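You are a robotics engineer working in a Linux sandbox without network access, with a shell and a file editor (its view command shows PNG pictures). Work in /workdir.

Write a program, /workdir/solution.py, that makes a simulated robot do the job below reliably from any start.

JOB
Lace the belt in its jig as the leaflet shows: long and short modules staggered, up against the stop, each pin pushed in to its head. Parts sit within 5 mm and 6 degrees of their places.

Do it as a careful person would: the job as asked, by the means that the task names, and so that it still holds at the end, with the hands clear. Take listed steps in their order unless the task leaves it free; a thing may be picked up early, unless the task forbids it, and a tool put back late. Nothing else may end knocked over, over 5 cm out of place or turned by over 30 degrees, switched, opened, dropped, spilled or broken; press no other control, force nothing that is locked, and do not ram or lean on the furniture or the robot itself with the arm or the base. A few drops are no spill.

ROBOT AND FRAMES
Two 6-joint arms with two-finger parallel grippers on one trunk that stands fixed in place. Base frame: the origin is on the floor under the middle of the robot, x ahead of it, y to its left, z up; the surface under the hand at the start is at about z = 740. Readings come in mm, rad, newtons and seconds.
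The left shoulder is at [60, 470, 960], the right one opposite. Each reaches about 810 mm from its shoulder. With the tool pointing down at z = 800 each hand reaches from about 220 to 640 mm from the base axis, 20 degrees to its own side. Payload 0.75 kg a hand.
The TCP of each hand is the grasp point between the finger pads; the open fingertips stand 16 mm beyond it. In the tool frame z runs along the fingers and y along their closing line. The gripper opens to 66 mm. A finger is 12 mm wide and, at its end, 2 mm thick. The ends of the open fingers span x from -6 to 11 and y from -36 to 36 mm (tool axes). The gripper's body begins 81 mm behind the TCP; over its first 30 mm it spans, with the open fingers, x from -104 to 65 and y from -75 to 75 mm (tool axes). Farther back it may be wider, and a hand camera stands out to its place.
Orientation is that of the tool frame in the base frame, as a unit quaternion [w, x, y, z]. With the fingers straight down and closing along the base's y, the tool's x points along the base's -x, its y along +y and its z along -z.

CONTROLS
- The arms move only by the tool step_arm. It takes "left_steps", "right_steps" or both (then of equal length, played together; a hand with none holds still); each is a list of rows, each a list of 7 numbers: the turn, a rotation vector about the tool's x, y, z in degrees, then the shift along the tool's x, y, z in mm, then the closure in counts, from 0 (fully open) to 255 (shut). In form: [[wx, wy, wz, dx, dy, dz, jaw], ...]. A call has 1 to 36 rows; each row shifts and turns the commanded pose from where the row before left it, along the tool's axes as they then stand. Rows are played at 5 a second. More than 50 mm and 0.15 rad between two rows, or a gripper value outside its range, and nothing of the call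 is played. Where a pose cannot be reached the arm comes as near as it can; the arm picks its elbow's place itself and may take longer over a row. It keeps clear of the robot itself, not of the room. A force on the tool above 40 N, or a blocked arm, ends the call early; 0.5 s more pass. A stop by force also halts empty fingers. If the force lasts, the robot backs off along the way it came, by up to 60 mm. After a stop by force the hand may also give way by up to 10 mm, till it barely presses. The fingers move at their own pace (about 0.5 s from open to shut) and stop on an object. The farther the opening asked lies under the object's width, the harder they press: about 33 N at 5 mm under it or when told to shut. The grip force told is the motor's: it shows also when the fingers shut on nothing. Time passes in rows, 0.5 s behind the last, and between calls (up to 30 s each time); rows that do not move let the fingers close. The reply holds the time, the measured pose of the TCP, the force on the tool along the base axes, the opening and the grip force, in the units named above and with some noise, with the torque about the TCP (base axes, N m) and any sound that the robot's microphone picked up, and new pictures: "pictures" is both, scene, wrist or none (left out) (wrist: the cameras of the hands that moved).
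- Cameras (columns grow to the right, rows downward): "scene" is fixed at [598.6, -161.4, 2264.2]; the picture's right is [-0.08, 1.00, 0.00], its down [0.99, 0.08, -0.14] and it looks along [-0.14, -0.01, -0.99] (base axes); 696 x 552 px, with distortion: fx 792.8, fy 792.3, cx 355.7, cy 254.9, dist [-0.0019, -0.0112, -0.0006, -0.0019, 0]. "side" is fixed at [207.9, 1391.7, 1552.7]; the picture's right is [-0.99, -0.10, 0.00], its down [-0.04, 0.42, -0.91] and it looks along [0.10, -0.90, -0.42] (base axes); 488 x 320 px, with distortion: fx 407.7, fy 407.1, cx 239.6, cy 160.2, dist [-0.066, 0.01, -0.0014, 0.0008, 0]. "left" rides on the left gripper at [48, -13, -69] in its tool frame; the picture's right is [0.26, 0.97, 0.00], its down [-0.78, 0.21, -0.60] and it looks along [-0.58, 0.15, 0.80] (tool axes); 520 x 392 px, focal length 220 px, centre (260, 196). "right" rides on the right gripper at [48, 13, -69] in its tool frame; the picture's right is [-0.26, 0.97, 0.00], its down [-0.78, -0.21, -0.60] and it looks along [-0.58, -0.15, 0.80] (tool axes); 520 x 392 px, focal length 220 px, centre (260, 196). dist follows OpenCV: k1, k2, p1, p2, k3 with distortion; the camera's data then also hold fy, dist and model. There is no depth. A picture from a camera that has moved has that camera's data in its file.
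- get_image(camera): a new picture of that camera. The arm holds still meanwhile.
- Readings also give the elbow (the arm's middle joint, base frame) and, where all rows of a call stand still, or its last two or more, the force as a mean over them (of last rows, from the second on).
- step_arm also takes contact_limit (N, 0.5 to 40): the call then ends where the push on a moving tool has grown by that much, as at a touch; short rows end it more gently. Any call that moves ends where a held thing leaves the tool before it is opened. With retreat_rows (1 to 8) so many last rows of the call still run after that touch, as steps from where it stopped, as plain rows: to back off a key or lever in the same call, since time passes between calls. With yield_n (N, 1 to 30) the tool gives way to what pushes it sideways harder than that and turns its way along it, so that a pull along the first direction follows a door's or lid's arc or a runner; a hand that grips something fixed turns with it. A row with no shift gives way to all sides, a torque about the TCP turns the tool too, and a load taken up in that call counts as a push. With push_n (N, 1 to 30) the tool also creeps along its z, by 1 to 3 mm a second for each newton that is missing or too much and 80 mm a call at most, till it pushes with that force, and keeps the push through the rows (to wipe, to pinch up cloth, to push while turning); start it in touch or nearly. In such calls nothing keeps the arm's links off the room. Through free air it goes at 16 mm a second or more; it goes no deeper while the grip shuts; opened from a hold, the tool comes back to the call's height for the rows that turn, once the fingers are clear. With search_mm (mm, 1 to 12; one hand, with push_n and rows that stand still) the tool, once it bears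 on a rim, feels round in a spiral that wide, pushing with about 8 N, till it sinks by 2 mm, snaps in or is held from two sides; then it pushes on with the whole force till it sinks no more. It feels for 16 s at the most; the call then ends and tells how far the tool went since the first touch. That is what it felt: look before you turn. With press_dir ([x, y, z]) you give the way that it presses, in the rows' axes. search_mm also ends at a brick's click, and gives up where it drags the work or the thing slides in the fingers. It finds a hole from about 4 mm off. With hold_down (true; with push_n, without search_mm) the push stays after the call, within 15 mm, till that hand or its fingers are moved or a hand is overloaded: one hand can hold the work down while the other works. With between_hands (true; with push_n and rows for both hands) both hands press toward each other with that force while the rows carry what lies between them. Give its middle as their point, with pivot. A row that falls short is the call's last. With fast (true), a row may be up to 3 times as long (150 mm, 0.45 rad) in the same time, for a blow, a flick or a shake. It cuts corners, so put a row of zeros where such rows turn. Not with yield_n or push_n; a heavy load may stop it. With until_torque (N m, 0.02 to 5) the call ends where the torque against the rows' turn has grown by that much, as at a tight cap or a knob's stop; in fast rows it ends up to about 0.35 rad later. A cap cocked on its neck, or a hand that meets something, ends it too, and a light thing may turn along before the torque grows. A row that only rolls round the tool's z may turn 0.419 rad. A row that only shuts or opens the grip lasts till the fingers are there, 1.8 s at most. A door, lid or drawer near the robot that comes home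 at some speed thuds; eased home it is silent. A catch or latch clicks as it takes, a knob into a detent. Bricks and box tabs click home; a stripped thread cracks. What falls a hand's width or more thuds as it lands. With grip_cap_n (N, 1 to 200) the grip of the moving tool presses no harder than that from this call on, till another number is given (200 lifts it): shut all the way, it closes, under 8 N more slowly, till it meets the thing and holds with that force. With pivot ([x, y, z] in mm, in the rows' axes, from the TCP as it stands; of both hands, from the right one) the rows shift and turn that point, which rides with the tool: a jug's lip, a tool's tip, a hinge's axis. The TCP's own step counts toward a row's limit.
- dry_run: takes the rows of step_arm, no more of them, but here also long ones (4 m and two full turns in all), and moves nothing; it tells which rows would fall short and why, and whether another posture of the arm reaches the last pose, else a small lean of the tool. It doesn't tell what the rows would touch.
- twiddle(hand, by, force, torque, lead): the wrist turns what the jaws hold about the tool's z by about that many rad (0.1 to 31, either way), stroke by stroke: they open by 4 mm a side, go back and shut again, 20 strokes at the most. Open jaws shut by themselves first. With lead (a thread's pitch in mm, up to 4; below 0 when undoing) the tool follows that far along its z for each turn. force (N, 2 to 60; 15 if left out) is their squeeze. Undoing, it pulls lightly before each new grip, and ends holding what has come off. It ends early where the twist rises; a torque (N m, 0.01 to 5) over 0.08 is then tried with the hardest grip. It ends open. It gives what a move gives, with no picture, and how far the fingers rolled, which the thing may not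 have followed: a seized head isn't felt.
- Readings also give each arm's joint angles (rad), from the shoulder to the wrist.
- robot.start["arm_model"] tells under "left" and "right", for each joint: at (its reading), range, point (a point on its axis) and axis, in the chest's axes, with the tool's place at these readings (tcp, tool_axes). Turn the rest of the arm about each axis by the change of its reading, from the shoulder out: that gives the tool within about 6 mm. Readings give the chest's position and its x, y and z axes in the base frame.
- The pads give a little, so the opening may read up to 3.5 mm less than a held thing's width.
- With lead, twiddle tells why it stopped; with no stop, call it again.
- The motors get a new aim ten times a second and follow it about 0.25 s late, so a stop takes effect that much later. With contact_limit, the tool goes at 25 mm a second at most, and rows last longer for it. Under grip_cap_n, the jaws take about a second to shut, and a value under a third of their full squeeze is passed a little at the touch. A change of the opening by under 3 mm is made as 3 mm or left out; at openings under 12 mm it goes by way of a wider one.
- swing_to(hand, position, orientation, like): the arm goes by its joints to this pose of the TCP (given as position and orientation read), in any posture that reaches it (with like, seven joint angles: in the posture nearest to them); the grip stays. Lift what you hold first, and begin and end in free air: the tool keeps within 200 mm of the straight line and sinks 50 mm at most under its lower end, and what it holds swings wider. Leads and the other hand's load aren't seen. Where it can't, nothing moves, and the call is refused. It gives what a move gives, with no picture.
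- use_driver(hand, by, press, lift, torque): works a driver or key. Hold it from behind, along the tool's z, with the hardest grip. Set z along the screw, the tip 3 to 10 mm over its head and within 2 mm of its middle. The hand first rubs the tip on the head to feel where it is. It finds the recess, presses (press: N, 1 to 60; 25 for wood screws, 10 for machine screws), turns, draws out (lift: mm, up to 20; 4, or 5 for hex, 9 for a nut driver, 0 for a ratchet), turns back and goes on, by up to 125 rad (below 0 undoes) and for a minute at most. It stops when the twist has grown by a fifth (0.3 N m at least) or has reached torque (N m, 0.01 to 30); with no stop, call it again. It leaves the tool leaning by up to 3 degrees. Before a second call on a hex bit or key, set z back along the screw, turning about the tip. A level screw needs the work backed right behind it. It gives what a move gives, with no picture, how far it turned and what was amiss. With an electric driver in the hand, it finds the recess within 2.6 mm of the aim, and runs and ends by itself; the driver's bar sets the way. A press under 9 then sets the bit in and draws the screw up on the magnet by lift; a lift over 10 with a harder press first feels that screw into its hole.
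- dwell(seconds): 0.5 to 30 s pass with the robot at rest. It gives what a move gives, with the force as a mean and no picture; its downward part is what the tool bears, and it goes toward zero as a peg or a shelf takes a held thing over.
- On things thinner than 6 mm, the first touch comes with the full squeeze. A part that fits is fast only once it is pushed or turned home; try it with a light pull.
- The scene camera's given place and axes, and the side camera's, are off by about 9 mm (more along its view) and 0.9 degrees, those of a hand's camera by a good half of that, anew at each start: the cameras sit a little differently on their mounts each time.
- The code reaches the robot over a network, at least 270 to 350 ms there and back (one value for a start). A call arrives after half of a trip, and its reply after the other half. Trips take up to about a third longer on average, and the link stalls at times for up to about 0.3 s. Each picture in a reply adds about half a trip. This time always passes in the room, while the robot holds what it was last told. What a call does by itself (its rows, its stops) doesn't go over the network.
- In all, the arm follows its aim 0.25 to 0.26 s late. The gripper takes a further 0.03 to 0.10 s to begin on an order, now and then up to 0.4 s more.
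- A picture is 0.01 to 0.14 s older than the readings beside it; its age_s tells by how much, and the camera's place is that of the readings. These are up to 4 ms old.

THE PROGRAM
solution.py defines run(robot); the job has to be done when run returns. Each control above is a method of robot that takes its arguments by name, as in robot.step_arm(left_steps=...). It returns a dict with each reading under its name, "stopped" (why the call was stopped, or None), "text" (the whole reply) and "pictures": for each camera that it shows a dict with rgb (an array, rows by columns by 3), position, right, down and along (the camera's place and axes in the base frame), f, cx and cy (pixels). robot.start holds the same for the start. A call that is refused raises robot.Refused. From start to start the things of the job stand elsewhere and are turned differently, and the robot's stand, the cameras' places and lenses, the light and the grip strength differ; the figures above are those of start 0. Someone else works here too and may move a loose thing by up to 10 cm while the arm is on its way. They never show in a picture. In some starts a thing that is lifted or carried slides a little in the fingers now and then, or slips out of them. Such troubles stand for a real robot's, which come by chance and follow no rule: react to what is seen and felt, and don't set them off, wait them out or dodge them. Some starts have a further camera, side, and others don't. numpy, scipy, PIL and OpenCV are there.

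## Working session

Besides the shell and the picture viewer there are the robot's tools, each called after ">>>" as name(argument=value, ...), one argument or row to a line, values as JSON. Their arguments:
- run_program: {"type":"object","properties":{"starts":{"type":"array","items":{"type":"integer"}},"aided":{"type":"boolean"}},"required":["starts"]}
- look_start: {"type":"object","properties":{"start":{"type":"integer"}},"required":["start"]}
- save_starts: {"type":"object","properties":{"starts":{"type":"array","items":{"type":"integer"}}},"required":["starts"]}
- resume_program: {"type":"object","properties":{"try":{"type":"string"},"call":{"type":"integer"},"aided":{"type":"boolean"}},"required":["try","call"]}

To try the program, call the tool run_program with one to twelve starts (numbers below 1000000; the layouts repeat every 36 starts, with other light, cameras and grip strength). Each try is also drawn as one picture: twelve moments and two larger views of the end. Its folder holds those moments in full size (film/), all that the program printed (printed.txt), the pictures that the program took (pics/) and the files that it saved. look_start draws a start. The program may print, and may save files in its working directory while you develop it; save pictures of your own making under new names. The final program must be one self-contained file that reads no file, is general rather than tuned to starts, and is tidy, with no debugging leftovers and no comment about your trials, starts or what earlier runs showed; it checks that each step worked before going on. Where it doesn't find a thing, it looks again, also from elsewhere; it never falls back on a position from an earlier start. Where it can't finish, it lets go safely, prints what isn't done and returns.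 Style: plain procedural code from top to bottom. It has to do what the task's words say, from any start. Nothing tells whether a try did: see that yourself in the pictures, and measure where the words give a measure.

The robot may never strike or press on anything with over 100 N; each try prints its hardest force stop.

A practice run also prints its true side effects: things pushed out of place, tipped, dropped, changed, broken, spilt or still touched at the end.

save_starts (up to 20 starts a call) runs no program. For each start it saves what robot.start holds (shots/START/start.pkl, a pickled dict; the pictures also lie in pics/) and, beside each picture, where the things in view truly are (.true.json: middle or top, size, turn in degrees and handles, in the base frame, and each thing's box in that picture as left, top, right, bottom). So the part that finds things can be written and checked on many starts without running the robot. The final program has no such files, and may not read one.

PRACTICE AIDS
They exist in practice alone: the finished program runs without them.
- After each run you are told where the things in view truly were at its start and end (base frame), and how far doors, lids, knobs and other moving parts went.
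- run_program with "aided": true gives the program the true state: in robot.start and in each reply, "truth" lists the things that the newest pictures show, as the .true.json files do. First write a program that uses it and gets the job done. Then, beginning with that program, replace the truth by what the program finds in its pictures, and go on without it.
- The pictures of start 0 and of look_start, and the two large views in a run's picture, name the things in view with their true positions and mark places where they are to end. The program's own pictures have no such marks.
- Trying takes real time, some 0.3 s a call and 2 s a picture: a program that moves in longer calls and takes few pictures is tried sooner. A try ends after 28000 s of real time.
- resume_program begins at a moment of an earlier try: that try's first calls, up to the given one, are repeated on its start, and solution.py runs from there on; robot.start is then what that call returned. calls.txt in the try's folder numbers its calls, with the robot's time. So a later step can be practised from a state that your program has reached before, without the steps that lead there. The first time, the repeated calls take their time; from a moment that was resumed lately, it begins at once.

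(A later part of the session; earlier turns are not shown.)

>>> run_program(
  starts=[29,19],
  aided=true,
)

```text
start 29: the program ran to its end; ended at 532 s after 217 calls; force stops 0; side effects: none; picture: runs/020_start29/film.png
truly, at the start (base frame, mm): long belt module middle [270.0, 14.0, 747.0], turned -93.0 degrees; short belt module middle [282.0, -86.0, 747.0], turned -105.0 degrees; long belt module middle [289.0, -196.0, 747.0], turned -102.0 degrees; short belt module middle [372.0, 116.0, 747.0], turned 107.0 degrees; hinge pin middle [366.0, -717.0, 759.0], turned -68.0 degrees; long belt module middle [423.0, -106.0, 747.0], turned -93.0 degrees; short belt module middle [399.0, -212.0, 747.0], turned -70.0 degrees; hinge pin middle [401.0, -703.0, 759.0], turned -68.0 degrees; long belt module middle [525.0, 67.0, 747.0], turned 116.0 degrees; short belt module middle [507.0, -84.0, 747.0], turned -111.0 degrees; hinge pin middle [436.0, -689.0, 759.0], turned -68.0 degrees; long belt module middle [506.0, -227.0, 747.0], turned 13.0 degrees; short belt module middle [684.0, -158.0, 747.0], turned 34.0 degrees; hinge pin middle [472.0, -674.0, 759.0], turned -68.0 degrees; pin rest middle [417.0, -693.0, 750.0], turned -68.0 degrees; belt leaflet middle [761.0, -431.0, 873.0], turned -86.0 degrees
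truly, at the end (base frame, mm): long belt module middle [270.0, 14.0, 747.0], turned -93.0 degrees; short belt module middle [466.0, -324.0, 765.0], turned 90.0 degrees; long belt module middle [504.0, -349.0, 765.0], turned 90.0 degrees; short belt module middle [372.0, 116.0, 747.0], turned 107.0 degrees; hinge pin middle [366.0, -717.0, 759.0], turned -68.0 degrees; long belt module middle [423.0, -106.0, 747.0], turned -93.0 degrees; short belt module middle [503.0, -425.0, 765.0], turned 88.0 degrees; hinge pin middle [401.0, -703.0, 759.0], turned -68.0 degrees; long belt module middle [525.0, 67.0, 747.0], turned 116.0 degrees; short belt module middle [507.0, -84.0, 747.0], turned -111.0 degrees; hinge pin middle [436.0, -689.0, 759.0], turned -68.0 degrees; long belt module middle [463.0, -400.0, 765.0], turned 88.0 degrees; short belt module middle [684.0, -158.0, 747.0], turned 34.0 degrees; hinge pin middle [479.0, -512.0, 756.0], turned -92.0 degrees; pin rest middle [417.0, -693.0, 750.0], turned -68.0 degrees; belt leaflet middle [761.0, -431.0, 873.0], turned -86.0 degrees
NOTES
  c154 MISHAP the right hand has lost its load
  c162 MISHAP the pin is not in its hinge
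  c178 MISHAP the right arm was stopped (stopped in row 7 (right hand): the held thing left the tool; the comman
  c187 MISHAP pin 4 lies otherwise than expected
  c192 MISHAP pin 4 lies otherwise than expected
  c197 MISHAP pin 4 lies otherwise than expected
  c202 MISHAP pin 4 lies otherwise than expected
  c207 MISHAP pin 4 lies otherwise than expected
  c212 MISHAP pin 4 lies otherwise than expected
  c217 MISHAP pin 4 lies otherwise than expected
  c217 MISHAP pin 4 lies otherwise than expected
  11
OUTS {0: [119.2]}
END calls 217 pics 56 real 197s cpu 43s laid 4 laced 0 zero [ 17.1  -2.7   3.4  10.1 -13.7  66.4] [ 0.  0.  0.  0.  0.  0.]

start 19: the program ran to its end; ended at 2793 s after 1190 calls; force stops 0; side effects: none; picture: runs/020_start19/film.png
truly, at the start (base frame, mm): long belt module middle [279.0, 216.0, 747.0], turned -104.0 degrees; short belt module middle [241.0, 94.0, 747.0], turned -86.0 degrees; long belt module middle [249.0, -11.0, 747.0], turned -96.0 degrees; short belt module middle [362.0, 228.0, 747.0], turned -93.0 degrees; hinge pin middle [369.0, -532.0, 759.0], turned -123.0 degrees; long belt module middle [370.0, 122.0, 747.0], turned 95.0 degrees; short belt module middle [413.0, -21.0, 747.0], turned -78.0 degrees; hinge pin middle [401.0, -552.0, 759.0], turned -123.0 degrees; long belt module middle [464.0, 194.0, 747.0], turned -116.0 degrees; short belt module middle [666.0, 129.0, 747.0], turned -59.0 degrees; hinge pin middle [433.0, -573.0, 759.0], turned -123.0 degrees; long belt module middle [512.0, 5.0, 747.0], turned -94.0 degrees; short belt module middle [605.0, 47.0, 747.0], turned 107.0 degrees; hinge pin middle [465.0, -594.0, 759.0], turned -123.0 degrees
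truly, at the end (base frame, mm): long belt module middle [373.0, -200.0, 765.0], turned -86.0 degrees; short belt module middle [466.0, -127.0, 765.0], turned -90.0 degrees; long belt module middle [504.0, -151.0, 765.0], turned 90.0 degrees; short belt module middle [390.0, -125.0, 765.0], turned -93.0 degrees; hinge pin middle [389.0, -330.0, 744.0], turned -91.0 degrees; long belt module middle [429.0, -152.0, 765.0], turned 90.0 degrees; short belt module middle [504.0, -226.0, 765.0], turned -90.0 degrees; hinge pin middle [362.0, -327.0, 744.0], turned -97.0 degrees; long belt module middle [464.0, 194.0, 747.0], turned -116.0 degrees; short belt module middle [666.0, 129.0, 747.0], turned -59.0 degrees; hinge pin middle [485.0, -181.0, 764.0], turned -90.0 degrees; long belt module middle [466.0, -202.0, 765.0], turned -90.0 degrees; short belt module middle [401.0, -431.0, 752.0], turned -107.0 degrees; hinge pin middle [464.0, -593.0, 759.0], turned -123.0 degrees; pin rest middle [418.0, -559.0, 750.0], turned -123.0 degrees; belt leaflet middle [737.0, -260.0, 873.0], turned -79.0 degrees
NOTES
  c178 MISHAP the right hand has lost its load
  c185 MISHAP the pin is not in its hinge
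  c195 MISHAP pin 4 lies otherwise than expected
  c229 LAG 18.8 to go
  c239 MISHAP the right hand has lost its load
  c248 LAG 57.3 to go
  c252 tamp (1, 0) [-0.1  0.3  0.2 -0.1 -0.  -0.1]
  c260 tamp (1, 1) [ 0.2 -1.2  0.2 -0.1  0.   1.8]
  c273 LAG 56.5 to go
  c277 tamp (1, 0) [-0.3  0.2  0.1 -0.1 -0.1  0. ]
  c285 tamp (1, 1) [ 0.1 -0.   0.2 -0.2  0.   0.5]
  c300 LAG 57.0 to go
  c304 tamp (1, 0) [-0.3  0.3  0.1 -0.1 -0.1 -0. ]
  c312 tamp (1, 1) [ 0.1  0.2  0.2 -0.2 -0.   0.3]
  52
OUTS {0: [118.0, 115.0, 114.6, 114.6, 114.6, 115.0, 115.2, 115.0, 87.0, 46.0, 3.8], 1: [117.6, 69.8, 14.2, 13.8, 23.8, 13.4, 12.8, 23.6, 10.8, 10.8, 16.8, 11.2, 9.4, 10.0, 9.8, 7.6, 5.6, 5.0], 2: [112.6, 110.4, 111.2]}
END calls 1190 pics 283 real 1286s cpu 126s laid 8 laced 2 zero [ 46.8   6.3  -8.8 -61.6   7.  -57.9] [ 14.5 -10.9  27.6 -50.7  44.9  14.3]
```

```bash
cd /workdir && sed -n '/== pin (0/,$p' runs/020_start29/log.txt | head -48 | cut -c1-210; echo; sed -n '/== pin (0/,$p' runs/020_start19/log.txt | head -62 | cut -c1-210
```

```text
== pin (0,) call 121 t=0 cpu=22
  take right pin 4 [ 483.3 -680.6  757. ] -67 half 0 tip [-24.4  -0.   -6.4] tilt 30 close 90
  look 36 c126 r take pin 4 at [ 480.5 -678.2  759.4] -67.2 o=19.7 | p4=100 p3=100 p1=100
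  look 37 c128 r take pin 4 at [ 479.9 -677.4  760.4] -67.1 o=19.7 | p4=100 p3=100 p1=95
  look 38 c130 r take pin 4 at [ 480.1 -677.2  760.4] -67.1 o=19.7 | p4=100 p3=100 p1=93
  look 39 c136 r check_load pin 4 in jig [314.8 -83.   44.1   0.3  -1.7  21.8] hand [-16.8  -0.   -0.7] o=4.6 | p4=100 p3=100 p1=97
  look 40 c138 r check_load pin 4 in jig [154.8 -48.6  31.1  -0.8  -0.5  -0.2] hand [-16.8  -0.1  -0.4] o=4.6 | p4=100 jig=91 s2=92 l1=89
  look 41 c140 r check_load pin 4 in jig [158.6 -44.1   6.5   0.2  -1.5  -0.1] hand [-16.6  -0.1   0. ] o=4.6 | p4=100 jig=95
  look 42 c145 r check_load pin 4 in jig [152.9 -45.1   5.9  -0.7  -1.7   0. ] hand [-16.5  -0.2   0.4] o=4.6 | p4=100 jig=95 l1=93
  look 43 c148 r check_load pin 4 in jig [152.6 -44.6   6.2  -0.3  -1.5   0.2] hand [-16.6  -0.2   0.7] o=4.6 | p4=100 jig=95 l1=93
  look 44 c151 r check_load pin 4 in jig [152.9 -44.2   6.3  -0.1  -1.3   0.1] hand [-16.5  -0.2   1. ] o=4.6 | p4=100 jig=95 l1=93
  look 45 c154 r check_load pin 4 in jig [134.2 -43.9   5.9   0.2  -1.4  -0.3] hand [-16.5  -0.2   1. ] o=4.6 | jig=92 s2=86 l1=98
Mishap: the right hand has lost its load.
== pin (0,) call 157 t=362.5 cpu=23
  look 46 c159 r standing_out  o=13.7 | jig=95 s2=96 l1=99 l2=97
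  out 0 119.2
Mishap: the pin is not in its hinge.
== pin (0,) call 164 t=377.4 cpu=23
  search ['pin'] missing [0] {'pin 1': [410.0, -708.0], 'pin 2': [374.0, -723.0], 'pin 3': [446.0, -693.0], 'pin 4': [490.0, -508.0]}
  take right pin 4 [ 489.8 -508.   758.1] -91 half 0 tip [-24.4  -0.   -6.4] tilt 30 close 90
  look 47 c171 r take pin 4 at [ 486.5 -503.1  750.5] -89.3 o=19.9 | p4=97 jig=97 s2=94 l1=100
  look 48 c173 r take pin 4 at [ 486.6 -503.4  752.7] -89.4 o=19.9 | p4=100 jig=95 s2=92 l1=96
  look 49 c175 r take pin 4 at [ 486.5 -503.2  754.3] -89.4 o=19.9 | p4=100 jig=94 s2=93 l1=97
  !! call 178 step_arm stopped: stopped in row 7 (right hand): the held thing left the tool; the commanded pose is now the measured one
Mishap: the right arm was stopped (stopped in row 7 (right hand): the held thing left the tool; the commanded pose is now the measured one).
== pin (0,) call 180 t=423.0 cpu=32
  search ['pin'] missing [0] {'pin 1': [409.0, -707.0], 'pin 2': [374.0, -723.0], 'pin 3': [446.0, -693.0], 'pin 4': [484.0, -523.0]}
  take right pin 4 [ 483.7 -523.3  753. ] -92 half 0 tip [-24.4  -0.   -6.4] tilt 30 close 90
  spot pin 4 True [ 480.9 -500.2  753.6    2.1    2.1  -90.5]
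  look 50 c187 r take pin 4 at [ 480.9 -500.2  753.6] -90.5 o=19.9 | p4=100 jig=97 s2=82 l1!85
Mishap: pin 4 lies otherwise than expected.
== pin (0,) call 187 t=0 cpu=42
  take right pin 4 [ 480.9 -500.2  753.6] 89 half 0 tip [-24.4  -0.   -6.4] tilt 30 close 90
  look 51 c192 r take pin 4 at [ 482.4 -503.6  754.4] 89.4 o=19.9 | p4=88 s2=94 l1!93 l2=100
Mishap: pin 4 lies otherwise than expected.
== pin (0,) call 192 t=0 cpu=43
  take right pin 4 [ 482.4 -503.6  754.4] -91 half 0 tip [-24.4  -0.   -6.4] tilt 30 close 90
  look 52 c197 r take pin 4 at [ 480.4 -502.2  751.4] -90.5 o=19.9 | p4=100 jig=96 s2=91 l1!96 l2=97
Mishap: pin 4 lies otherwise than expected.
== pin (0,) call 197 t=0 cpu=43
  take right pin 4 [ 480.4 -502.2  751.4] 89 half 0 tip [-24.4  -0.   -6.4] tilt 30 close 90
  look 53 c202 r take pin 4 at [ 482.2 -504.4  752.7] 89.4 o=19.9 | p4=89 s2=94 l1!95 l2=98
Mishap: pin 4 lies otherwise than expected.
== pin (0,) call 202 t=0 cpu=43
  take right pin 4 [ 482.2 -504.4  752.7] -91 half 0 tip [-24.4  -0.   -6.4] tilt 30 close 90
  look 54 c207 r take pin 4 at [ 480.5 -502.7  751.7] -90.7 o=19.9 | p4=100 jig=98 s2=95 l1!97 l2=100
Mishap: pin 4 lies otherwise than expected.
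== pin (0,) call 207 t=0 cpu=43

== pin (0,) call 150 t=0 cpu=37
  take right pin 3 [ 438.1 -557.8  756.8] -121 half 0 tip [-24.4  -0.   -6.4] tilt 30 close 90
  look 44 c155 r take pin 3 at [ 435.1 -560.3  756.4] -121.3 o=19.6 | p3=100 p4=100 p2=100 p1=100
  look 45 c157 r take pin 3 at [ 434.9 -561.   756.5] -121.3 o=19.6 | p3=100 p4=100 p2=100 p1=97
  look 46 c159 r take pin 3 at [ 434.9 -561.2  756.6] -121.3 o=19.6 | p3=100 p4=100 p2=100 p1=93
  look 47 c164 r check_load pin 3 in jig [408.1 -55.1  43.8   0.4   0.8 -33.4] hand [-18.4  -0.   -1. ] o=4.6 | p3=100 p4=100 p2=100 p1=97
  look 48 c166 r check_load pin 3 in jig [166.9 -45.1  27.3   0.3  -1.6  -0.1] hand [-18.4  -0.   -0.5] o=4.6 | p3=100 jig=93 l5=93
  look 49 c168 r check_load pin 3 in jig [157.8 -42.3   8.5   0.2  -1.4  -0.1] hand [-18.4  -0.1  -0.1] o=4.6 | p3=100 jig=95
  look 50 c175 r check_load pin 3 in jig [154.3 -44.6   7.1  -0.1  -1.9  -0.1] hand [-18.5  -0.1   0.2] o=4.6 | p3=100 jig=95 l5=85
  look 51 c178 r check_load pin 3 in jig [133.8 -43.7   7.    0.1  -1.4  -0.4] hand [-18.6  -0.1   0.2] o=4.6 | jig=94 s2=72 l5=91
Mishap: the right hand has lost its load.
== pin (0,) call 181 t=433.3 cpu=38
  look 52 c183 r standing_out  o=13.6 | jig=96 s2=89 l5=97 l1=89
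  out 0 118.0
Mishap: the pin is not in its hinge.
== pin (0,) call 187 t=445.8 cpu=38
  search ['pin'] missing [0] {'pin 1': [369.0, -522.0], 'pin 2': [403.0, -540.0], 'pin 3': [466.0, -580.0], 'pin 4': [479.0, -311.0]}
  take right pin 4 [ 479.4 -311.1  759.7] -90 half 0 tip [-24.4  -0.   -6.4] tilt 30 close 90
  look 53 c195 r take pin 4 at [ 480.7 -304.8  741.7] -88.2 o=20.0 | p4=100 jig=96 s2=89 l5=99
Mishap: pin 4 lies otherwise than expected.
== pin (0,) call 195 t=0 cpu=47
  take right pin 4 [ 480.7 -304.8  741.7] -88 half 0 tip [-24.3  -0.   -2.6] tilt 20 close 90
  look 54 c199 r take pin 4 at [ 480.7 -306.6  742.4] -88.3 o=20.0 | p4=100 jig=94 s2=91 l5=100
  look 55 c201 r take pin 4 at [ 480.3 -307.6  744.2] -88.4 o=20.0 | p4=100 jig=96 s2=87 l5=95
  look 56 c203 r take pin 4 at [ 480.4 -307.   746. ] -88.4 o=20.0 | p4=98 jig=95 l5=90
  look 57 c208 r check_load pin 4 in jig [141.  -46.4  44.    0.3   7.8  -0.5] hand [-21.1  -1.1   5.1] o=4.4 | p4=71 jig=96 s2=84 l5!7
  look 58 c210 r check_load pin 4 in jig [163.5 -45.1  29.5   0.1  -1.1  -0.2] hand [-21.9  -1.1   4.5] o=4.4 | p4=71 jig=75
  look 59 c212 r check_load pin 4 in jig [157.9 -44.4  16.4  -0.1   6.9   0.6] hand [-22.1  -0.6   6.3] o=4.4 | p4=65 jig=63
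  look 60 c215 r check_load pin 4 in jig [154.4 -44.5  15.6   2.3   6.3  -0.7] hand [-26.   -0.9   8. ] o=4.6 | p4=69 jig=59
  look 61 c221 r check_load pin 4 in jig [152.6 -46.3  15.8   4.9   7.3   0.7] hand [-26.   -0.6  11.1] o=4.4 | p4=71 jig!20
  look 62 c228 r check_load pin 4 in jig [151.2 -45.8  10.2   8.9   0.7   0.2] hand [-25.8  -0.6  11.4] o=4.4 | p4=61
  LAG 18.8 to go
  look 63 c231 r check_load pin 4 in jig [152.5 -48.2  11.3   0.1   5.2   2.1] hand [-24.1   0.2  13.5] o=4.4 | p4=60
  look 64 c234 r check_load pin 4 in jig [150.3 -44.4   7.9   4.2   0.8  -0.3] hand [-22.9  -0.1  14.6] o=4.4 | p4=68
  look 65 c236 r check_load pin 4 in jig [151.9 -44.8   7.5   4.9  -0.8  -0.2] hand [-22.2  -0.3  15. ] o=4.4 | p4=69
  look 66 c239 r check_load pin 4 in jig [131.2 -43.8   6.6   0.1  -1.2  -1.1] hand [-22.2  -0.3  15. ] o=4.4 | s2=96 l5=95
Mishap: the right hand has lost its load.
== pin (0,) call 242 t=571.8 cpu=48
  look 67 c244 r standing_out  o=13.6 | jig=96 s2=83 l5=99 l1=97
  out 0 115.0
  LAG 57.3 to go
  look 68 c252 r standing_out  o=14.6 | jig=98 s2=81 l5=100 l1=96
  out 0 114.6
  tamp (1, 0) [-0.1  0.3  0.2 -0.1 -0.  -0.1]
  look 69 c256 r tamp  o=19.6 | jig=97 s3=95 l1=100 l5=100
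  look 70 c260 r tamp  o=19.6 | jig=98 s3=88 l1=97 l5=99
  tamp (1, 1) [ 0.2 -1.2  0.2 -0.1  0.   1.8]
  look 71 c263 r tamp  o=19.6 | jig=100 l5=98 l1=95 s3=85
  look 72 c267 r tamp  o=19.6 | jig=100 l5=93 l1=97 s3=81
  look 73 c270 r standing_out  o=19.6 | jig=96 s2=83 l5=98 l1=97
  out 0 114.6
  LAG 56.5 to go
  look 74 c277 r standing_out  o=13.6 | jig=92 s2=88 l5=99 l1=87
  out 0 114.6
  tamp (1, 0) [-0.3  0.2  0.1 -0.1 -0.1  0. ]
  look 75 c281 r tamp  o=19.6 | jig=98 s3=96 l1=100 l5=100
  look 76 c285 r tamp  o=19.6 | jig=98 s3=91 l1=100 l5=100
  tamp (1, 1) [ 0.1 -0.   0.2 -0.2  0.   0.5]
  look 77 c288 r tamp  o=19.6 | jig=100 l5=100 l1=95 s3=86
  look 78 c292 r tamp  o=19.6 | jig=100 l5=94 l1=98 s3=81
  look 79 c295 r standing_out  o=19.6 | jig=96 s2=90 l5=98 l1=97
  out 0 115.0
```

```bash
cd /workdir && ls && wc -l src/*.py && cat build.sh && cat src/10_head.py src/20_find.py src/30_edges.py
```

```text
__pycache__
build.sh
pics
runs
shots
solution.py
src
start0
w
  106 src/10_head.py
  113 src/20_find.py
  166 src/30_edges.py
  244 src/40_filter.py
  129 src/50_search.py
  188 src/60_move.py
  181 src/70_handle.py
  396 src/80_job.py
  173 src/90_dev.py
 1696 total
#!/bin/bash
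# usage: build.sh final | build.sh 'DEV.stop=...; ...'
cd /workdir
if [ "$1" = final ]; then cat src/[1-8]*.py > solution.py; else cat src/[1-9]*.py | python -c "import sys; print(sys.stdin.read().replace('#OPTIONS', sys.argv[1]))" "$1" > solution.py; fi
python -m py_compile solution.py && wc -l solution.py
"""Lace a modular belt in its jig: five staggered rows against the stop, joined by four pins.

A Kalman filter fed with edges from the hand cameras keeps the places of all parts together with
the errors of the arms and cameras. Modules are pinched by one knuckle and slid into the row
before; pins are threaded in from the open side and pushed home with the shut fingers.
Lengths are in mm; poses are 4x4 matrices in the base frame.
"""
from itertools import product
from types import SimpleNamespace

import cv2
import numpy as np
from numpy.linalg import inv, norm
from scipy.ndimage import map_coordinates
from scipy.spatial.transform import Rotation

TABLE = 740.0
BENCH = (150, 860, -960, 540)
HANDS = ("left", "right")
JOINTS = [0, 1, 3, 4, 5, 6]
ARM_LENGTH, HAND_LENGTH, ELBOW_OFFSET, FULL_OPENING = 606.0, 200.0, 0.196, 66.0

# Module frame: x along the hinges, y toward the stop, origin under the middle.
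CELLS = {"long": 8, "short": 4}
CELL, KNUCKLE, BODY, HINGE, RADIUS, THICK = 12.5, 11.5, 11.4, 19.0, 7.0, 14.0
ROWS, PITCH, BELT_WIDTH = 5, 38.0, 150.0
# Jig frame: origin on the plate in the corner of rail and stop, x along the stop, y into the stop.
JIG_WIDTH, JIG_LENGTH, JIG_HEIGHT, FENCE_WIDTH, FENCE_HEIGHT, BEVEL = 150.0, 263.5, 18.0, 12.0, 12.0, 0.25
# Pin frame: x from the point to the head, origin in the middle.
PIN_HALF, PIN_RADIUS, PIN_CONE, HEAD_RADIUS, HEAD_THICK, PIN_REST = 76.0, 3.0, 5.0, 5.0, 4.0, 18.8
# The fingers end at z = 16 of the tool frame; their tips span x = -3.1 to 6.7.
TIP_Z, TIP_BACK, TIP_FRONT = 16.0, -3.1, 6.7
# Boxes in the tool frame round the fingers' roots, their rail, the stalk behind, the camera and the wrist.
GRIPPER = np.array([((-40, -70, -81), (16, 70, -46)), ((-42, -78, -125), (40, 78, -81)),
                    ((-104, -25, -125), (0, 25, -81)), ((0, -35, -125), (82, 35, -52)),
                    ((-55, -55, -260), (55, 55, -125))])
PINCH_OPENING, CARRY_HEIGHT, PIN_REACH, ATTEMPTS = 20.0, 46.0, 50.0, 10

# Per joint, in rad: the sag under the arm's weight and the dead band to either side of it (each with
# its growth per metre of reach), the scatter of where a move ends, and the error that changes with posture.
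SAG = np.array([(0, -0.002, -0.010, 0, 0, 0), (0, -0.035, 0, 0, 0, 0)])
DEAD_BAND = np.array([(0.0052, 0.0023, 0.0068, 0.002, 0.0013, 0.0042), (0, 0.0185, 0, 0, 0, 0)])
SCATTER = np.array([0.002, 0.0015, 0.0022, 0.003, 0.003, 0.0035])
BEND_SPREAD = np.array([0.002, 0.003, 0.003, 0.005, 0.005, 0.005])

CHANNELS = ("module", "fence", "plate", "pin", "fingers")
EDGE_NOISE, GLOW_SPREAD, GOOD_FIT, SURE_FIT = 0.35, 0.2, 0.5, 0.8
TABLE_COLOUR = np.array([170.0, 130.0, 100.0], np.float32)


class Trouble(Exception):
    """A step did not work."""


# ---------------------------------------------------------------- poses

def pose(position=(0, 0, 0), rotation=np.eye(3)):
    matrix = np.eye(4)
    matrix[:3, :3], matrix[:3, 3] = rotation, position
    return matrix


def shift(x=0.0, y=0.0, z=0.0):
    return pose((x, y, z))


def turn(axis, degrees):
    return pose(rotation=Rotation.from_euler(axis, degrees, degrees=True).as_matrix())


def from_twist(twist):
    return pose(twist[:3], cv2.Rodrigues(np.array(twist[3:], float))[0])


def to_twist(matrix):
    return np.r_[matrix[:3, 3], Rotation.from_matrix(matrix[:3, :3]).as_rotvec()]


def adjoint(matrix):
    """Carries twists from a frame into the frame in which it is given."""
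    result = np.kron(np.eye(2), matrix[:3, :3])
    result[:3, 3:] = np.cross(matrix[:3, 3], matrix[:3, :3].T).T
    return result


def amounts(x, y, z, about_x, about_y, about_z):
    """A twist from three lengths and three angles in degrees."""
    return np.r_[x, y, z, np.radians([about_x, about_y, about_z])]


def apply(matrix, points):
    return np.asarray(points, float) @ matrix[:3, :3].T + matrix[:3, 3]


def heading(matrix):
    return np.degrees(np.arctan2(matrix[1, 0], matrix[0, 0]))


def lying(x, y, z, degrees):
    return shift(x, y, z) @ turn("z", degrees)


def wrap(degrees, period=360.0):
    return (degrees + period / 2) % period - period / 2


# ---------------------------------------------------------------- finding things in a picture

def stated_camera(picture):
    axes = np.array([picture["right"], picture["down"], picture["along"]]).T
    return pose(picture["position"], Rotation.from_matrix(axes).as_matrix())


def project(picture, points):
    """Pixels of points that are given in the camera's frame."""
    flat = points[..., :2] / np.maximum(points[..., 2:], 1.0)
    if picture.get("dist") is not None:
        k1, k2, p1, p2, k3 = picture["dist"]
        x, y = flat[..., 0], flat[..., 1]
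        r2 = np.minimum(x * x + y * y, 2.0)
        gain = 1 + r2 * (k1 + r2 * (k2 + r2 * k3))
        flat = np.stack([x * gain + 2 * p1 * x * y + p2 * (r2 + 2 * x * x),
                         y * gain + 2 * p2 * x * y + p1 * (r2 + 2 * y * y)], -1)
    return flat * [picture["f"], picture.get("fy", picture["f"])] + [picture["cx"] - 0.5, picture["cy"] - 0.5]


def balanced(rgb):
    """The picture with exposure and colour cast taken out, by the wood of the table."""
    image = cv2.GaussianBlur(rgb.astype(np.float32), (0, 0), 0.7)
    pixels = image[::3, ::3].reshape(-1, 3)
    red, green, blue = pixels.T
    wood = pixels[(red > 1.1 * green) & (red < 1.7 * green) & (green > 1.06 * blue) & (red > 45)]
    if len(wood) < 200:
        return image
    wood = wood[wood[:, 0] >= np.percentile(wood[:, 0], 35)]
    return image * (TABLE_COLOUR / np.median(wood, axis=0))


def contrast(image, channel):
    """A mix of colours in which such things are brighter than their surroundings."""
    weights = {"module": (-0.4, 0, 1), "fence": (-1, 1, 0), "plate": (-1, 0, 1), "pin": (-1, 0, 1), "fingers": (-1, 0, 0)}
    return image @ np.array(weights[channel], np.float32)


def outline(kind):
    """Rectangles (x0, x1, y0, y1) that make up a thing from above, and the height of that outline."""
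    if kind == "jig":
        return [(-FENCE_WIDTH, 0, -JIG_LENGTH, 0), (-FENCE_WIDTH, JIG_WIDTH, 0, FENCE_WIDTH)], FENCE_HEIGHT - 2
    if kind == "pin":
        return [(2 - PIN_HALF, PIN_HALF, -PIN_RADIUS, PIN_RADIUS),
                (PIN_HALF - HEAD_THICK, PIN_HALF, -HEAD_RADIUS, HEAD_RADIUS)], 0.0
    half = (CELLS[kind] * CELL - 1) / 2
    boxes = [(-half, half, -BODY, BODY)]
    for cell in range(CELLS[kind]):
        x, side = knuckle_x(kind, cell), 1 if cell % 2 else -1
        boxes.append((x - KNUCKLE / 2, x + KNUCKLE / 2, 0, side * (HINGE + RADIUS - 1)))
    return boxes, THICK


def knuckle_x(kind, cell):
    """Middle of a knuckle; even cells point away from the stop, odd ones toward it."""
    return (cell + 0.5 - CELLS[kind] / 2) * CELL


def stencil(kind, degrees, grid):
    """The turned outline as an image (rows along x), centred on the thing's origin."""
    corners = [apply(turn("z", degrees), [(a, c, 0), (b, c, 0), (b, d, 0), (a, d, 0)])[:, 1::-1]
               for a, b, c, d in outline(kind)[0]]
    half = int((np.abs(corners).max() + 10) / grid)
    size = 2 * half + 1
    image = np.zeros((4 * size, 4 * size), np.uint8)
    for corner in corners:
        cv2.fillConvexPoly(image, np.round((corner / grid + half) * 4 + 1.5).astype(np.int32), 255)
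    return cv2.resize(image, (size, size), interpolation=cv2.INTER_AREA).astype(np.float32) / 255


def detect(picture, camera, kind, level, region, hidden=None, grid=2.0):
    """Things of one kind that lie at a level within region (x0, x1, y0, y1): [(score, pose)], best first."""
    xs, ys = np.arange(region[0], region[1], grid), np.arange(region[2], region[3], grid)
    plane = np.stack([*np.meshgrid(xs, ys, indexing="ij"), np.full((len(xs), len(ys)), level + outline(kind)[1])], -1)
    points = apply(inv(camera), plane)
    pixels = project(picture, points).astype(np.float32)
    view = cv2.remap(balanced(picture["rgb"]), pixels, None, cv2.INTER_LINEAR)
    clear = np.ones(picture["rgb"].shape[:2], np.float32) if hidden is None else (~hidden).astype(np.float32)
    clear = cv2.remap(clear, pixels, None, cv2.INTER_NEAREST) * (points[..., 2] > 20).astype(np.float32)
    value = contrast(view, {"jig": "fence", "pin": "pin"}.get(kind, "module"))
    low, high = {"jig": (10, 60), "pin": (15, 90), "long": (35, 130), "short": (30, 90)}[kind]
    value = np.clip((value - low) / (high - low), 0, 1) * clear
    angles = {"jig": np.arange(-135, -44, 1.5), "pin": np.arange(-180, 180, 2.5)}.get(kind, np.arange(-180, 0, 5.0))
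    best, best_angle = np.zeros_like(value), np.zeros_like(value)
    for angle in angles:
        shape = stencil(kind, angle, grid)
        window = cv2.dilate((shape > 0.3).astype(np.float32), np.ones((int(14 / grid) | 1,) * 2, np.uint8))

        def total(image, weight):
            return cv2.filter2D(image, -1, weight, borderType=cv2.BORDER_CONSTANT)

        count, inside = total(clear, window) + 1e-3, total(clear, shape)
        plain, square = total(value, window), total(value * value, window)
        spread = np.maximum(square - plain * plain / count, 0) + 0.006 * window.sum()
        model = np.maximum(total(clear, shape * shape) - inside * inside / count, 0) + 1.0
        score = (total(value, shape) - plain * inside / count) / np.sqrt(spread * model)
        score *= np.clip(inside / shape.sum(), 0, 1) ** 0.4
        best_angle[score > best] = angle
        best = np.maximum(best, score)
    found = []
    while best.max() > 0.5 and len(found) < 12:
        i, j = np.unravel_index(best.argmax(), best.shape)
        place, score = lying(xs[i], ys[j], level, best_angle[i, j]), best[i, j]
        near = np.abs(apply(inv(place), plane)[..., :2])
        best[(near < {"jig": (999, 999), "pin": (110, 12), "long": (80, 34), "short": (36, 34)}[kind]).all(-1)] = 0
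        if kind in CELLS:
            body = (near < (CELLS[kind] * CELL / 2 - 5, 8)).all(-1) & (clear > 0)
            if not body.any() or (np.median(view[body][:, 1]) > 168) != (kind == "long"):
                continue
        found.append((float(score), place))
    return found


# ---------------------------------------------------------------- edges of things

def stretch(start, end, outward, count, channel, margin=0.1):
    """Samples of a straight edge; each row is point, direction, outward side and picture channel."""
    start, way = np.array(start, float), np.subtract(end, start)
    points = start + np.linspace(margin, 1 - margin, count)[:, None] * way
    return np.hstack([points, np.tile(np.r_[way / norm(way), outward, CHANNELS.index(channel)], (count, 1))])


def module_edges(kind, eye):
    half, edges = (CELLS[kind] * CELL - 1) / 2, []
    for cell in range(CELLS[kind]):
        x, side = knuckle_x(kind, cell), 1 if cell % 2 else -1
        gap = (max(-half, x - CELL + KNUCKLE / 2), min(half, x + CELL - KNUCKLE / 2))
        edges.append(stretch((gap[0], -side * BODY, THICK), (gap[1], -side * BODY, THICK), (0, -side, 0), 5, "module"))
        toward = (side * eye[1] - HINGE, eye[2] - RADIUS)
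        grazing = np.arctan2(toward[1], toward[0]) - np.arccos(min(RADIUS / norm(toward), 1.0))
        rim = [(side * (HINGE + RADIUS * np.cos(a)), RADIUS + RADIUS * np.sin(a))
               for a in (np.pi / 2, max(grazing, 0.0) / 2 + np.pi / 5, grazing)]
        for flank in (-1, 1):
            at = x + flank * KNUCKLE / 2
            edges.append(stretch((at, side * BODY, THICK), (at, *rim[0]), (flank, 0, 0), 4, "module", 0.18))
            if grazing < 0.9:
                edges.append(stretch((at, *rim[0]), (at, *rim[1]), (flank, 0, 0), 2, "module", 0.2))
        if grazing > -0.3:
            outward = (0, side * np.cos(grazing), np.sin(grazing))
            edges.append(stretch((x - KNUCKLE / 2, *rim[2]), (x + KNUCKLE / 2, *rim[2]), outward, 5, "module"))
    for end in (-1, 1):
        edges.append(stretch((end * half, -BODY, THICK), (end * half, BODY, THICK), (end, 0, 0), 8, "module"))
    return np.vstack(edges)


def jig_edges(eye):
    """The rim of the fence's top face, and the open sides of the plate as they stand out against the table."""
    inner, outer, right, near, edges = BEVEL, FENCE_WIDTH - BEVEL, JIG_WIDTH, -JIG_LENGTH, []
    rims = [((-inner, 0), (-inner, near), (1, 0), "fence"), ((-outer, outer), (-outer, near), (-1, 0), "fence"),
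            ((0, inner), (right, inner), (0, -1), "fence"), ((-outer, outer), (right, outer), (0, 1), "fence"),
            ((right, 0), (right, outer), (1, 0), "fence"), ((-outer, near), (0, near), (0, -1), "fence"),
            ((right, 0), (right, near), (1, 0), "plate"), ((0, near), (right, near), (0, -1), "plate")]
    for start, end, facing, channel in rims:
        foot = channel == "plate" and np.dot(facing, eye[:2] - start) > 0
        z = FENCE_HEIGHT if channel == "fence" else -JIG_HEIGHT * foot
        count = 4 + int(norm(np.subtract(end, start)) / 5)
        edges.append(stretch((*start, z), (*end, z), (0, 0, -1) if foot else (*facing, 0), count, channel, 0.4 / count))
    return np.vstack(edges)


def pin_edges(eye):
    away = np.hypot(eye[1], eye[2])
    toward, across = np.array([0, eye[1], eye[2]]) / away, np.array([0, -eye[2], eye[1]]) / away
    axis, edges = np.array([1.0, 0, 0]), []
    for side in (-1, 1):
        out = side * across + toward * PIN_RADIUS / away
        shoulder = (PIN_CONE - PIN_HALF) * axis + PIN_RADIUS * out
        neck, head = (PIN_HALF - 10) * axis + PIN_RADIUS * out, PIN_HALF * axis + HEAD_RADIUS * out
        edges += [stretch(shoulder, neck, out, 40, "pin", 0.015),
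                  stretch(-PIN_HALF * axis + 0.4 * PIN_RADIUS * out, shoulder, out, 5, "pin", 0.2),
                  stretch(head - HEAD_THICK * axis, head, out, 3, "pin", 0.3)]
    for end, radius, angles in ((1, HEAD_RADIUS, np.linspace(-0.9, 0.9, 8)), (-1, 0.4 * PIN_RADIUS, (-0.3, 0, 0.3))):
        facing = 1 if end * eye[0] < PIN_HALF else -1
        for angle in angles:
            spoke = facing * toward * np.cos(angle) + across * np.sin(angle)
            point = end * PIN_HALF * axis + radius * spoke
            edges.append(stretch(point, point + np.cross(axis, spoke), end * axis, 1, "pin", 0.0))
    return np.vstack(edges)


def finger_edges(opening):
    edges = []
    for side in (-1, 1):
        y = side * opening / 2
        edges += [stretch((TIP_BACK, y, TIP_Z), (-17.4, y + 4 * side, -24), (-0.3, -side, 0), 24, "fingers"),
                  stretch((TIP_BACK, y, TIP_Z), (TIP_FRONT, y, TIP_Z), (0, 0, 1), 8, "fingers", 0.15),
                  stretch((TIP_FRONT, y + 2.3 * side, TIP_Z), (11.8, y + 12.9 * side, -9), (1, 0.2 * side, 0.2), 20,
                          "fingers")]
    return np.vstack(edges)


def finger_mask(picture, mount, opening):
    """The pixels of a hand camera that its own fingers cover."""
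    mask = np.zeros(picture["rgb"].shape[:2], np.uint8)
    blade = [(TIP_BACK, 0, TIP_Z), (TIP_FRONT, 0, TIP_Z), (TIP_FRONT, 2.3, TIP_Z),
             *product((-28, 22), (4, 34), (-52,))]
    root = [(14, 8, -24), (14, 32, -38), (14, 44, -50), *product((-40, 14), (4, 60), (-64, -78))]
    for side, corners in product((-1, 1), (blade, root)):
        pixels = project(picture, apply(inv(mount), np.add(corners, (0, opening / 2, 0)) * (1, side, 1)))
        cv2.fillConvexPoly(mask, cv2.convexHull(np.round(pixels).astype(np.int32)), 1)
    return cv2.dilate(mask, np.ones((9, 9), np.uint8)) > 0


def covered(kind, points, eye):
    """Which of the points a module hides from the eye; all are given in the module's frame."""
    hidden = np.zeros(len(points), bool)
    for level in (THICK, RADIUS, 2.0):
        below = (points[:, 2] < level - 1.5) & (eye[2] > level)
        share = (level - points[:, 2]) / np.maximum(eye[2] - points[:, 2], 1.0)
        x, y = (points + share[:, None] * (eye - points))[:, :2].T
        for x0, x1, y0, y1 in outline(kind)[0]:
            hidden |= below & (x > x0 - 1) & (x < x1 + 1) & (y > min(y0, y1) - 1.5) & (y < max(y0, y1) + 1.5)
    return hidden


def linearise(picture, place, samples):
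    """Pixels of edge samples, their outward normals, and how the pixels move with a twist of the thing."""
    points = apply(place, samples[:, :3])
    depth = np.maximum(points[:, 2:], 1.0)
    lens = place[None, :2, :3] - (points[:, :2] / depth)[:, :, None] * place[2, :3]
    lens *= picture["f"] / depth[:, :, None]
    along, outward = (lens @ samples[:, 3:6, None])[..., 0], (lens @ samples[:, 6:9, None])[..., 0]
    normals = along[:, ::-1] * (-1, 1) / (norm(along, axis=1, keepdims=True) + 1e-9)
    normals *= np.sign((normals * outward).sum(1, keepdims=True))
    return project(picture, points), normals, np.concatenate([lens, np.cross(samples[:, None, :3], lens)], -1)


def nearest_edges(view, samples, pixels, normals, radius):
    """How far outward of each sample the picture turns darker, and whether it does so at all."""
    steps = np.arange(-radius - 1.5, radius + 1.6, 0.5)
    line = pixels[:, None] + steps[None, :, None] * normals[:, None]
    channel = np.broadcast_to(samples[:, 9:], line.shape[:2])
    values = map_coordinates(view.channels, [channel, line[..., 1], line[..., 0]], order=1, mode="nearest")
    fall = values[:, :-2] - values[:, 2:]
    before, middle, after, steps = fall[:, :-2], fall[:, 1:-1], fall[:, 2:], steps[2:-2]
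    merit = middle * np.exp(-0.5 * (steps / (radius + 0.5)) ** 2) * (middle >= np.maximum(before, after))
    best = np.arange(len(pixels)), merit.argmax(1)
    curve = np.minimum(before[best] - 2 * middle[best] + after[best], -1e-6)
    return steps[best[1]] + 0.25 * np.clip((before[best] - after[best]) / curve, -1, 1), merit[best] > 3.5


def likely_starts(view, samples, pixels, normals, motion, spread):
    """Draws from the prior under which the edges meet the picture best."""
    draws = np.random.default_rng(0).normal(size=(int(min(60 * spread ** 1.5, 4000)), 6)) * 1.3
    score = np.zeros(len(draws))
    for channel in np.unique(samples[:, 9]).astype(int):
        use = np.flatnonzero(samples[:, 9] == channel)[::2]
        blur = np.clip(spread / 5, 1.0, 4.0)
        down, right = np.gradient(cv2.GaussianBlur(view.channels[channel], (0, 0), blur) * blur)
        at = (pixels[use] + np.einsum("nij,kj->kni", motion[use], draws)).astype(np.float32)
        fall = -cv2.remap(right, at, None, cv2.INTER_LINEAR) * normals[use, 0]
        fall -= cv2.remap(down, at, None, cv2.INTER_LINEAR) * normals[use, 1]
        score += np.tanh(fall / 12).sum(1)
    return [np.zeros(6), *draws[np.argsort(-score)[:5]]]


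def fit_edges(view, samples, mean, root, start, radius):
    """The pose near mean (prior: root times a unit normal) that lays the edges on those of the picture."""
    glow = 0.25 * (samples[0, 9] == CHANNELS.index("module"))
    state = np.r_[start, 0.0]
    for radius in (radius, 0.6 * radius + 0.8, 0.3 * radius + 1.4, 2.0, 1.5):
        place = mean @ from_twist(root @ state[:6])
        pixels, normals, motion = linearise(view.picture, place, samples)
        offset, found = nearest_edges(view, samples, pixels, normals, radius)
        slopes = np.einsum("ni,nij->nj", normals, motion)
        jac = np.c_[slopes @ root, np.full(len(samples), GLOW_SPREAD)]
        goal = offset - glow + jac[:, :6] @ state[:6]
        for _ in range(3):
            weight = found / EDGE_NOISE ** 2 / (1 + ((goal - jac @ state) / max(0.4, radius / 4)) ** 2)
            state = np.linalg.solve(jac.T @ (jac * weight[:, None]) + np.eye(7), jac.T @ (weight * goal))
    slopes = np.c_[slopes, jac[:, 6]]
    information = slopes.T @ (slopes * weight[:, None]) + np.diag([0, 0, 0, 0, 0, 0, 1])
    pull = slopes.T @ (weight * (offset - glow))
    tie = information[:6, 6] / information[6, 6]
    return SimpleNamespace(place=place, quality=np.mean(found & (np.abs(goal - jac @ state) < 0.8)),
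                           information=information[:6, :6] - np.outer(tie, information[6, :6]),
                           pull=pull[:6] - tie * pull[6], surprise=norm(state[:6]))
```

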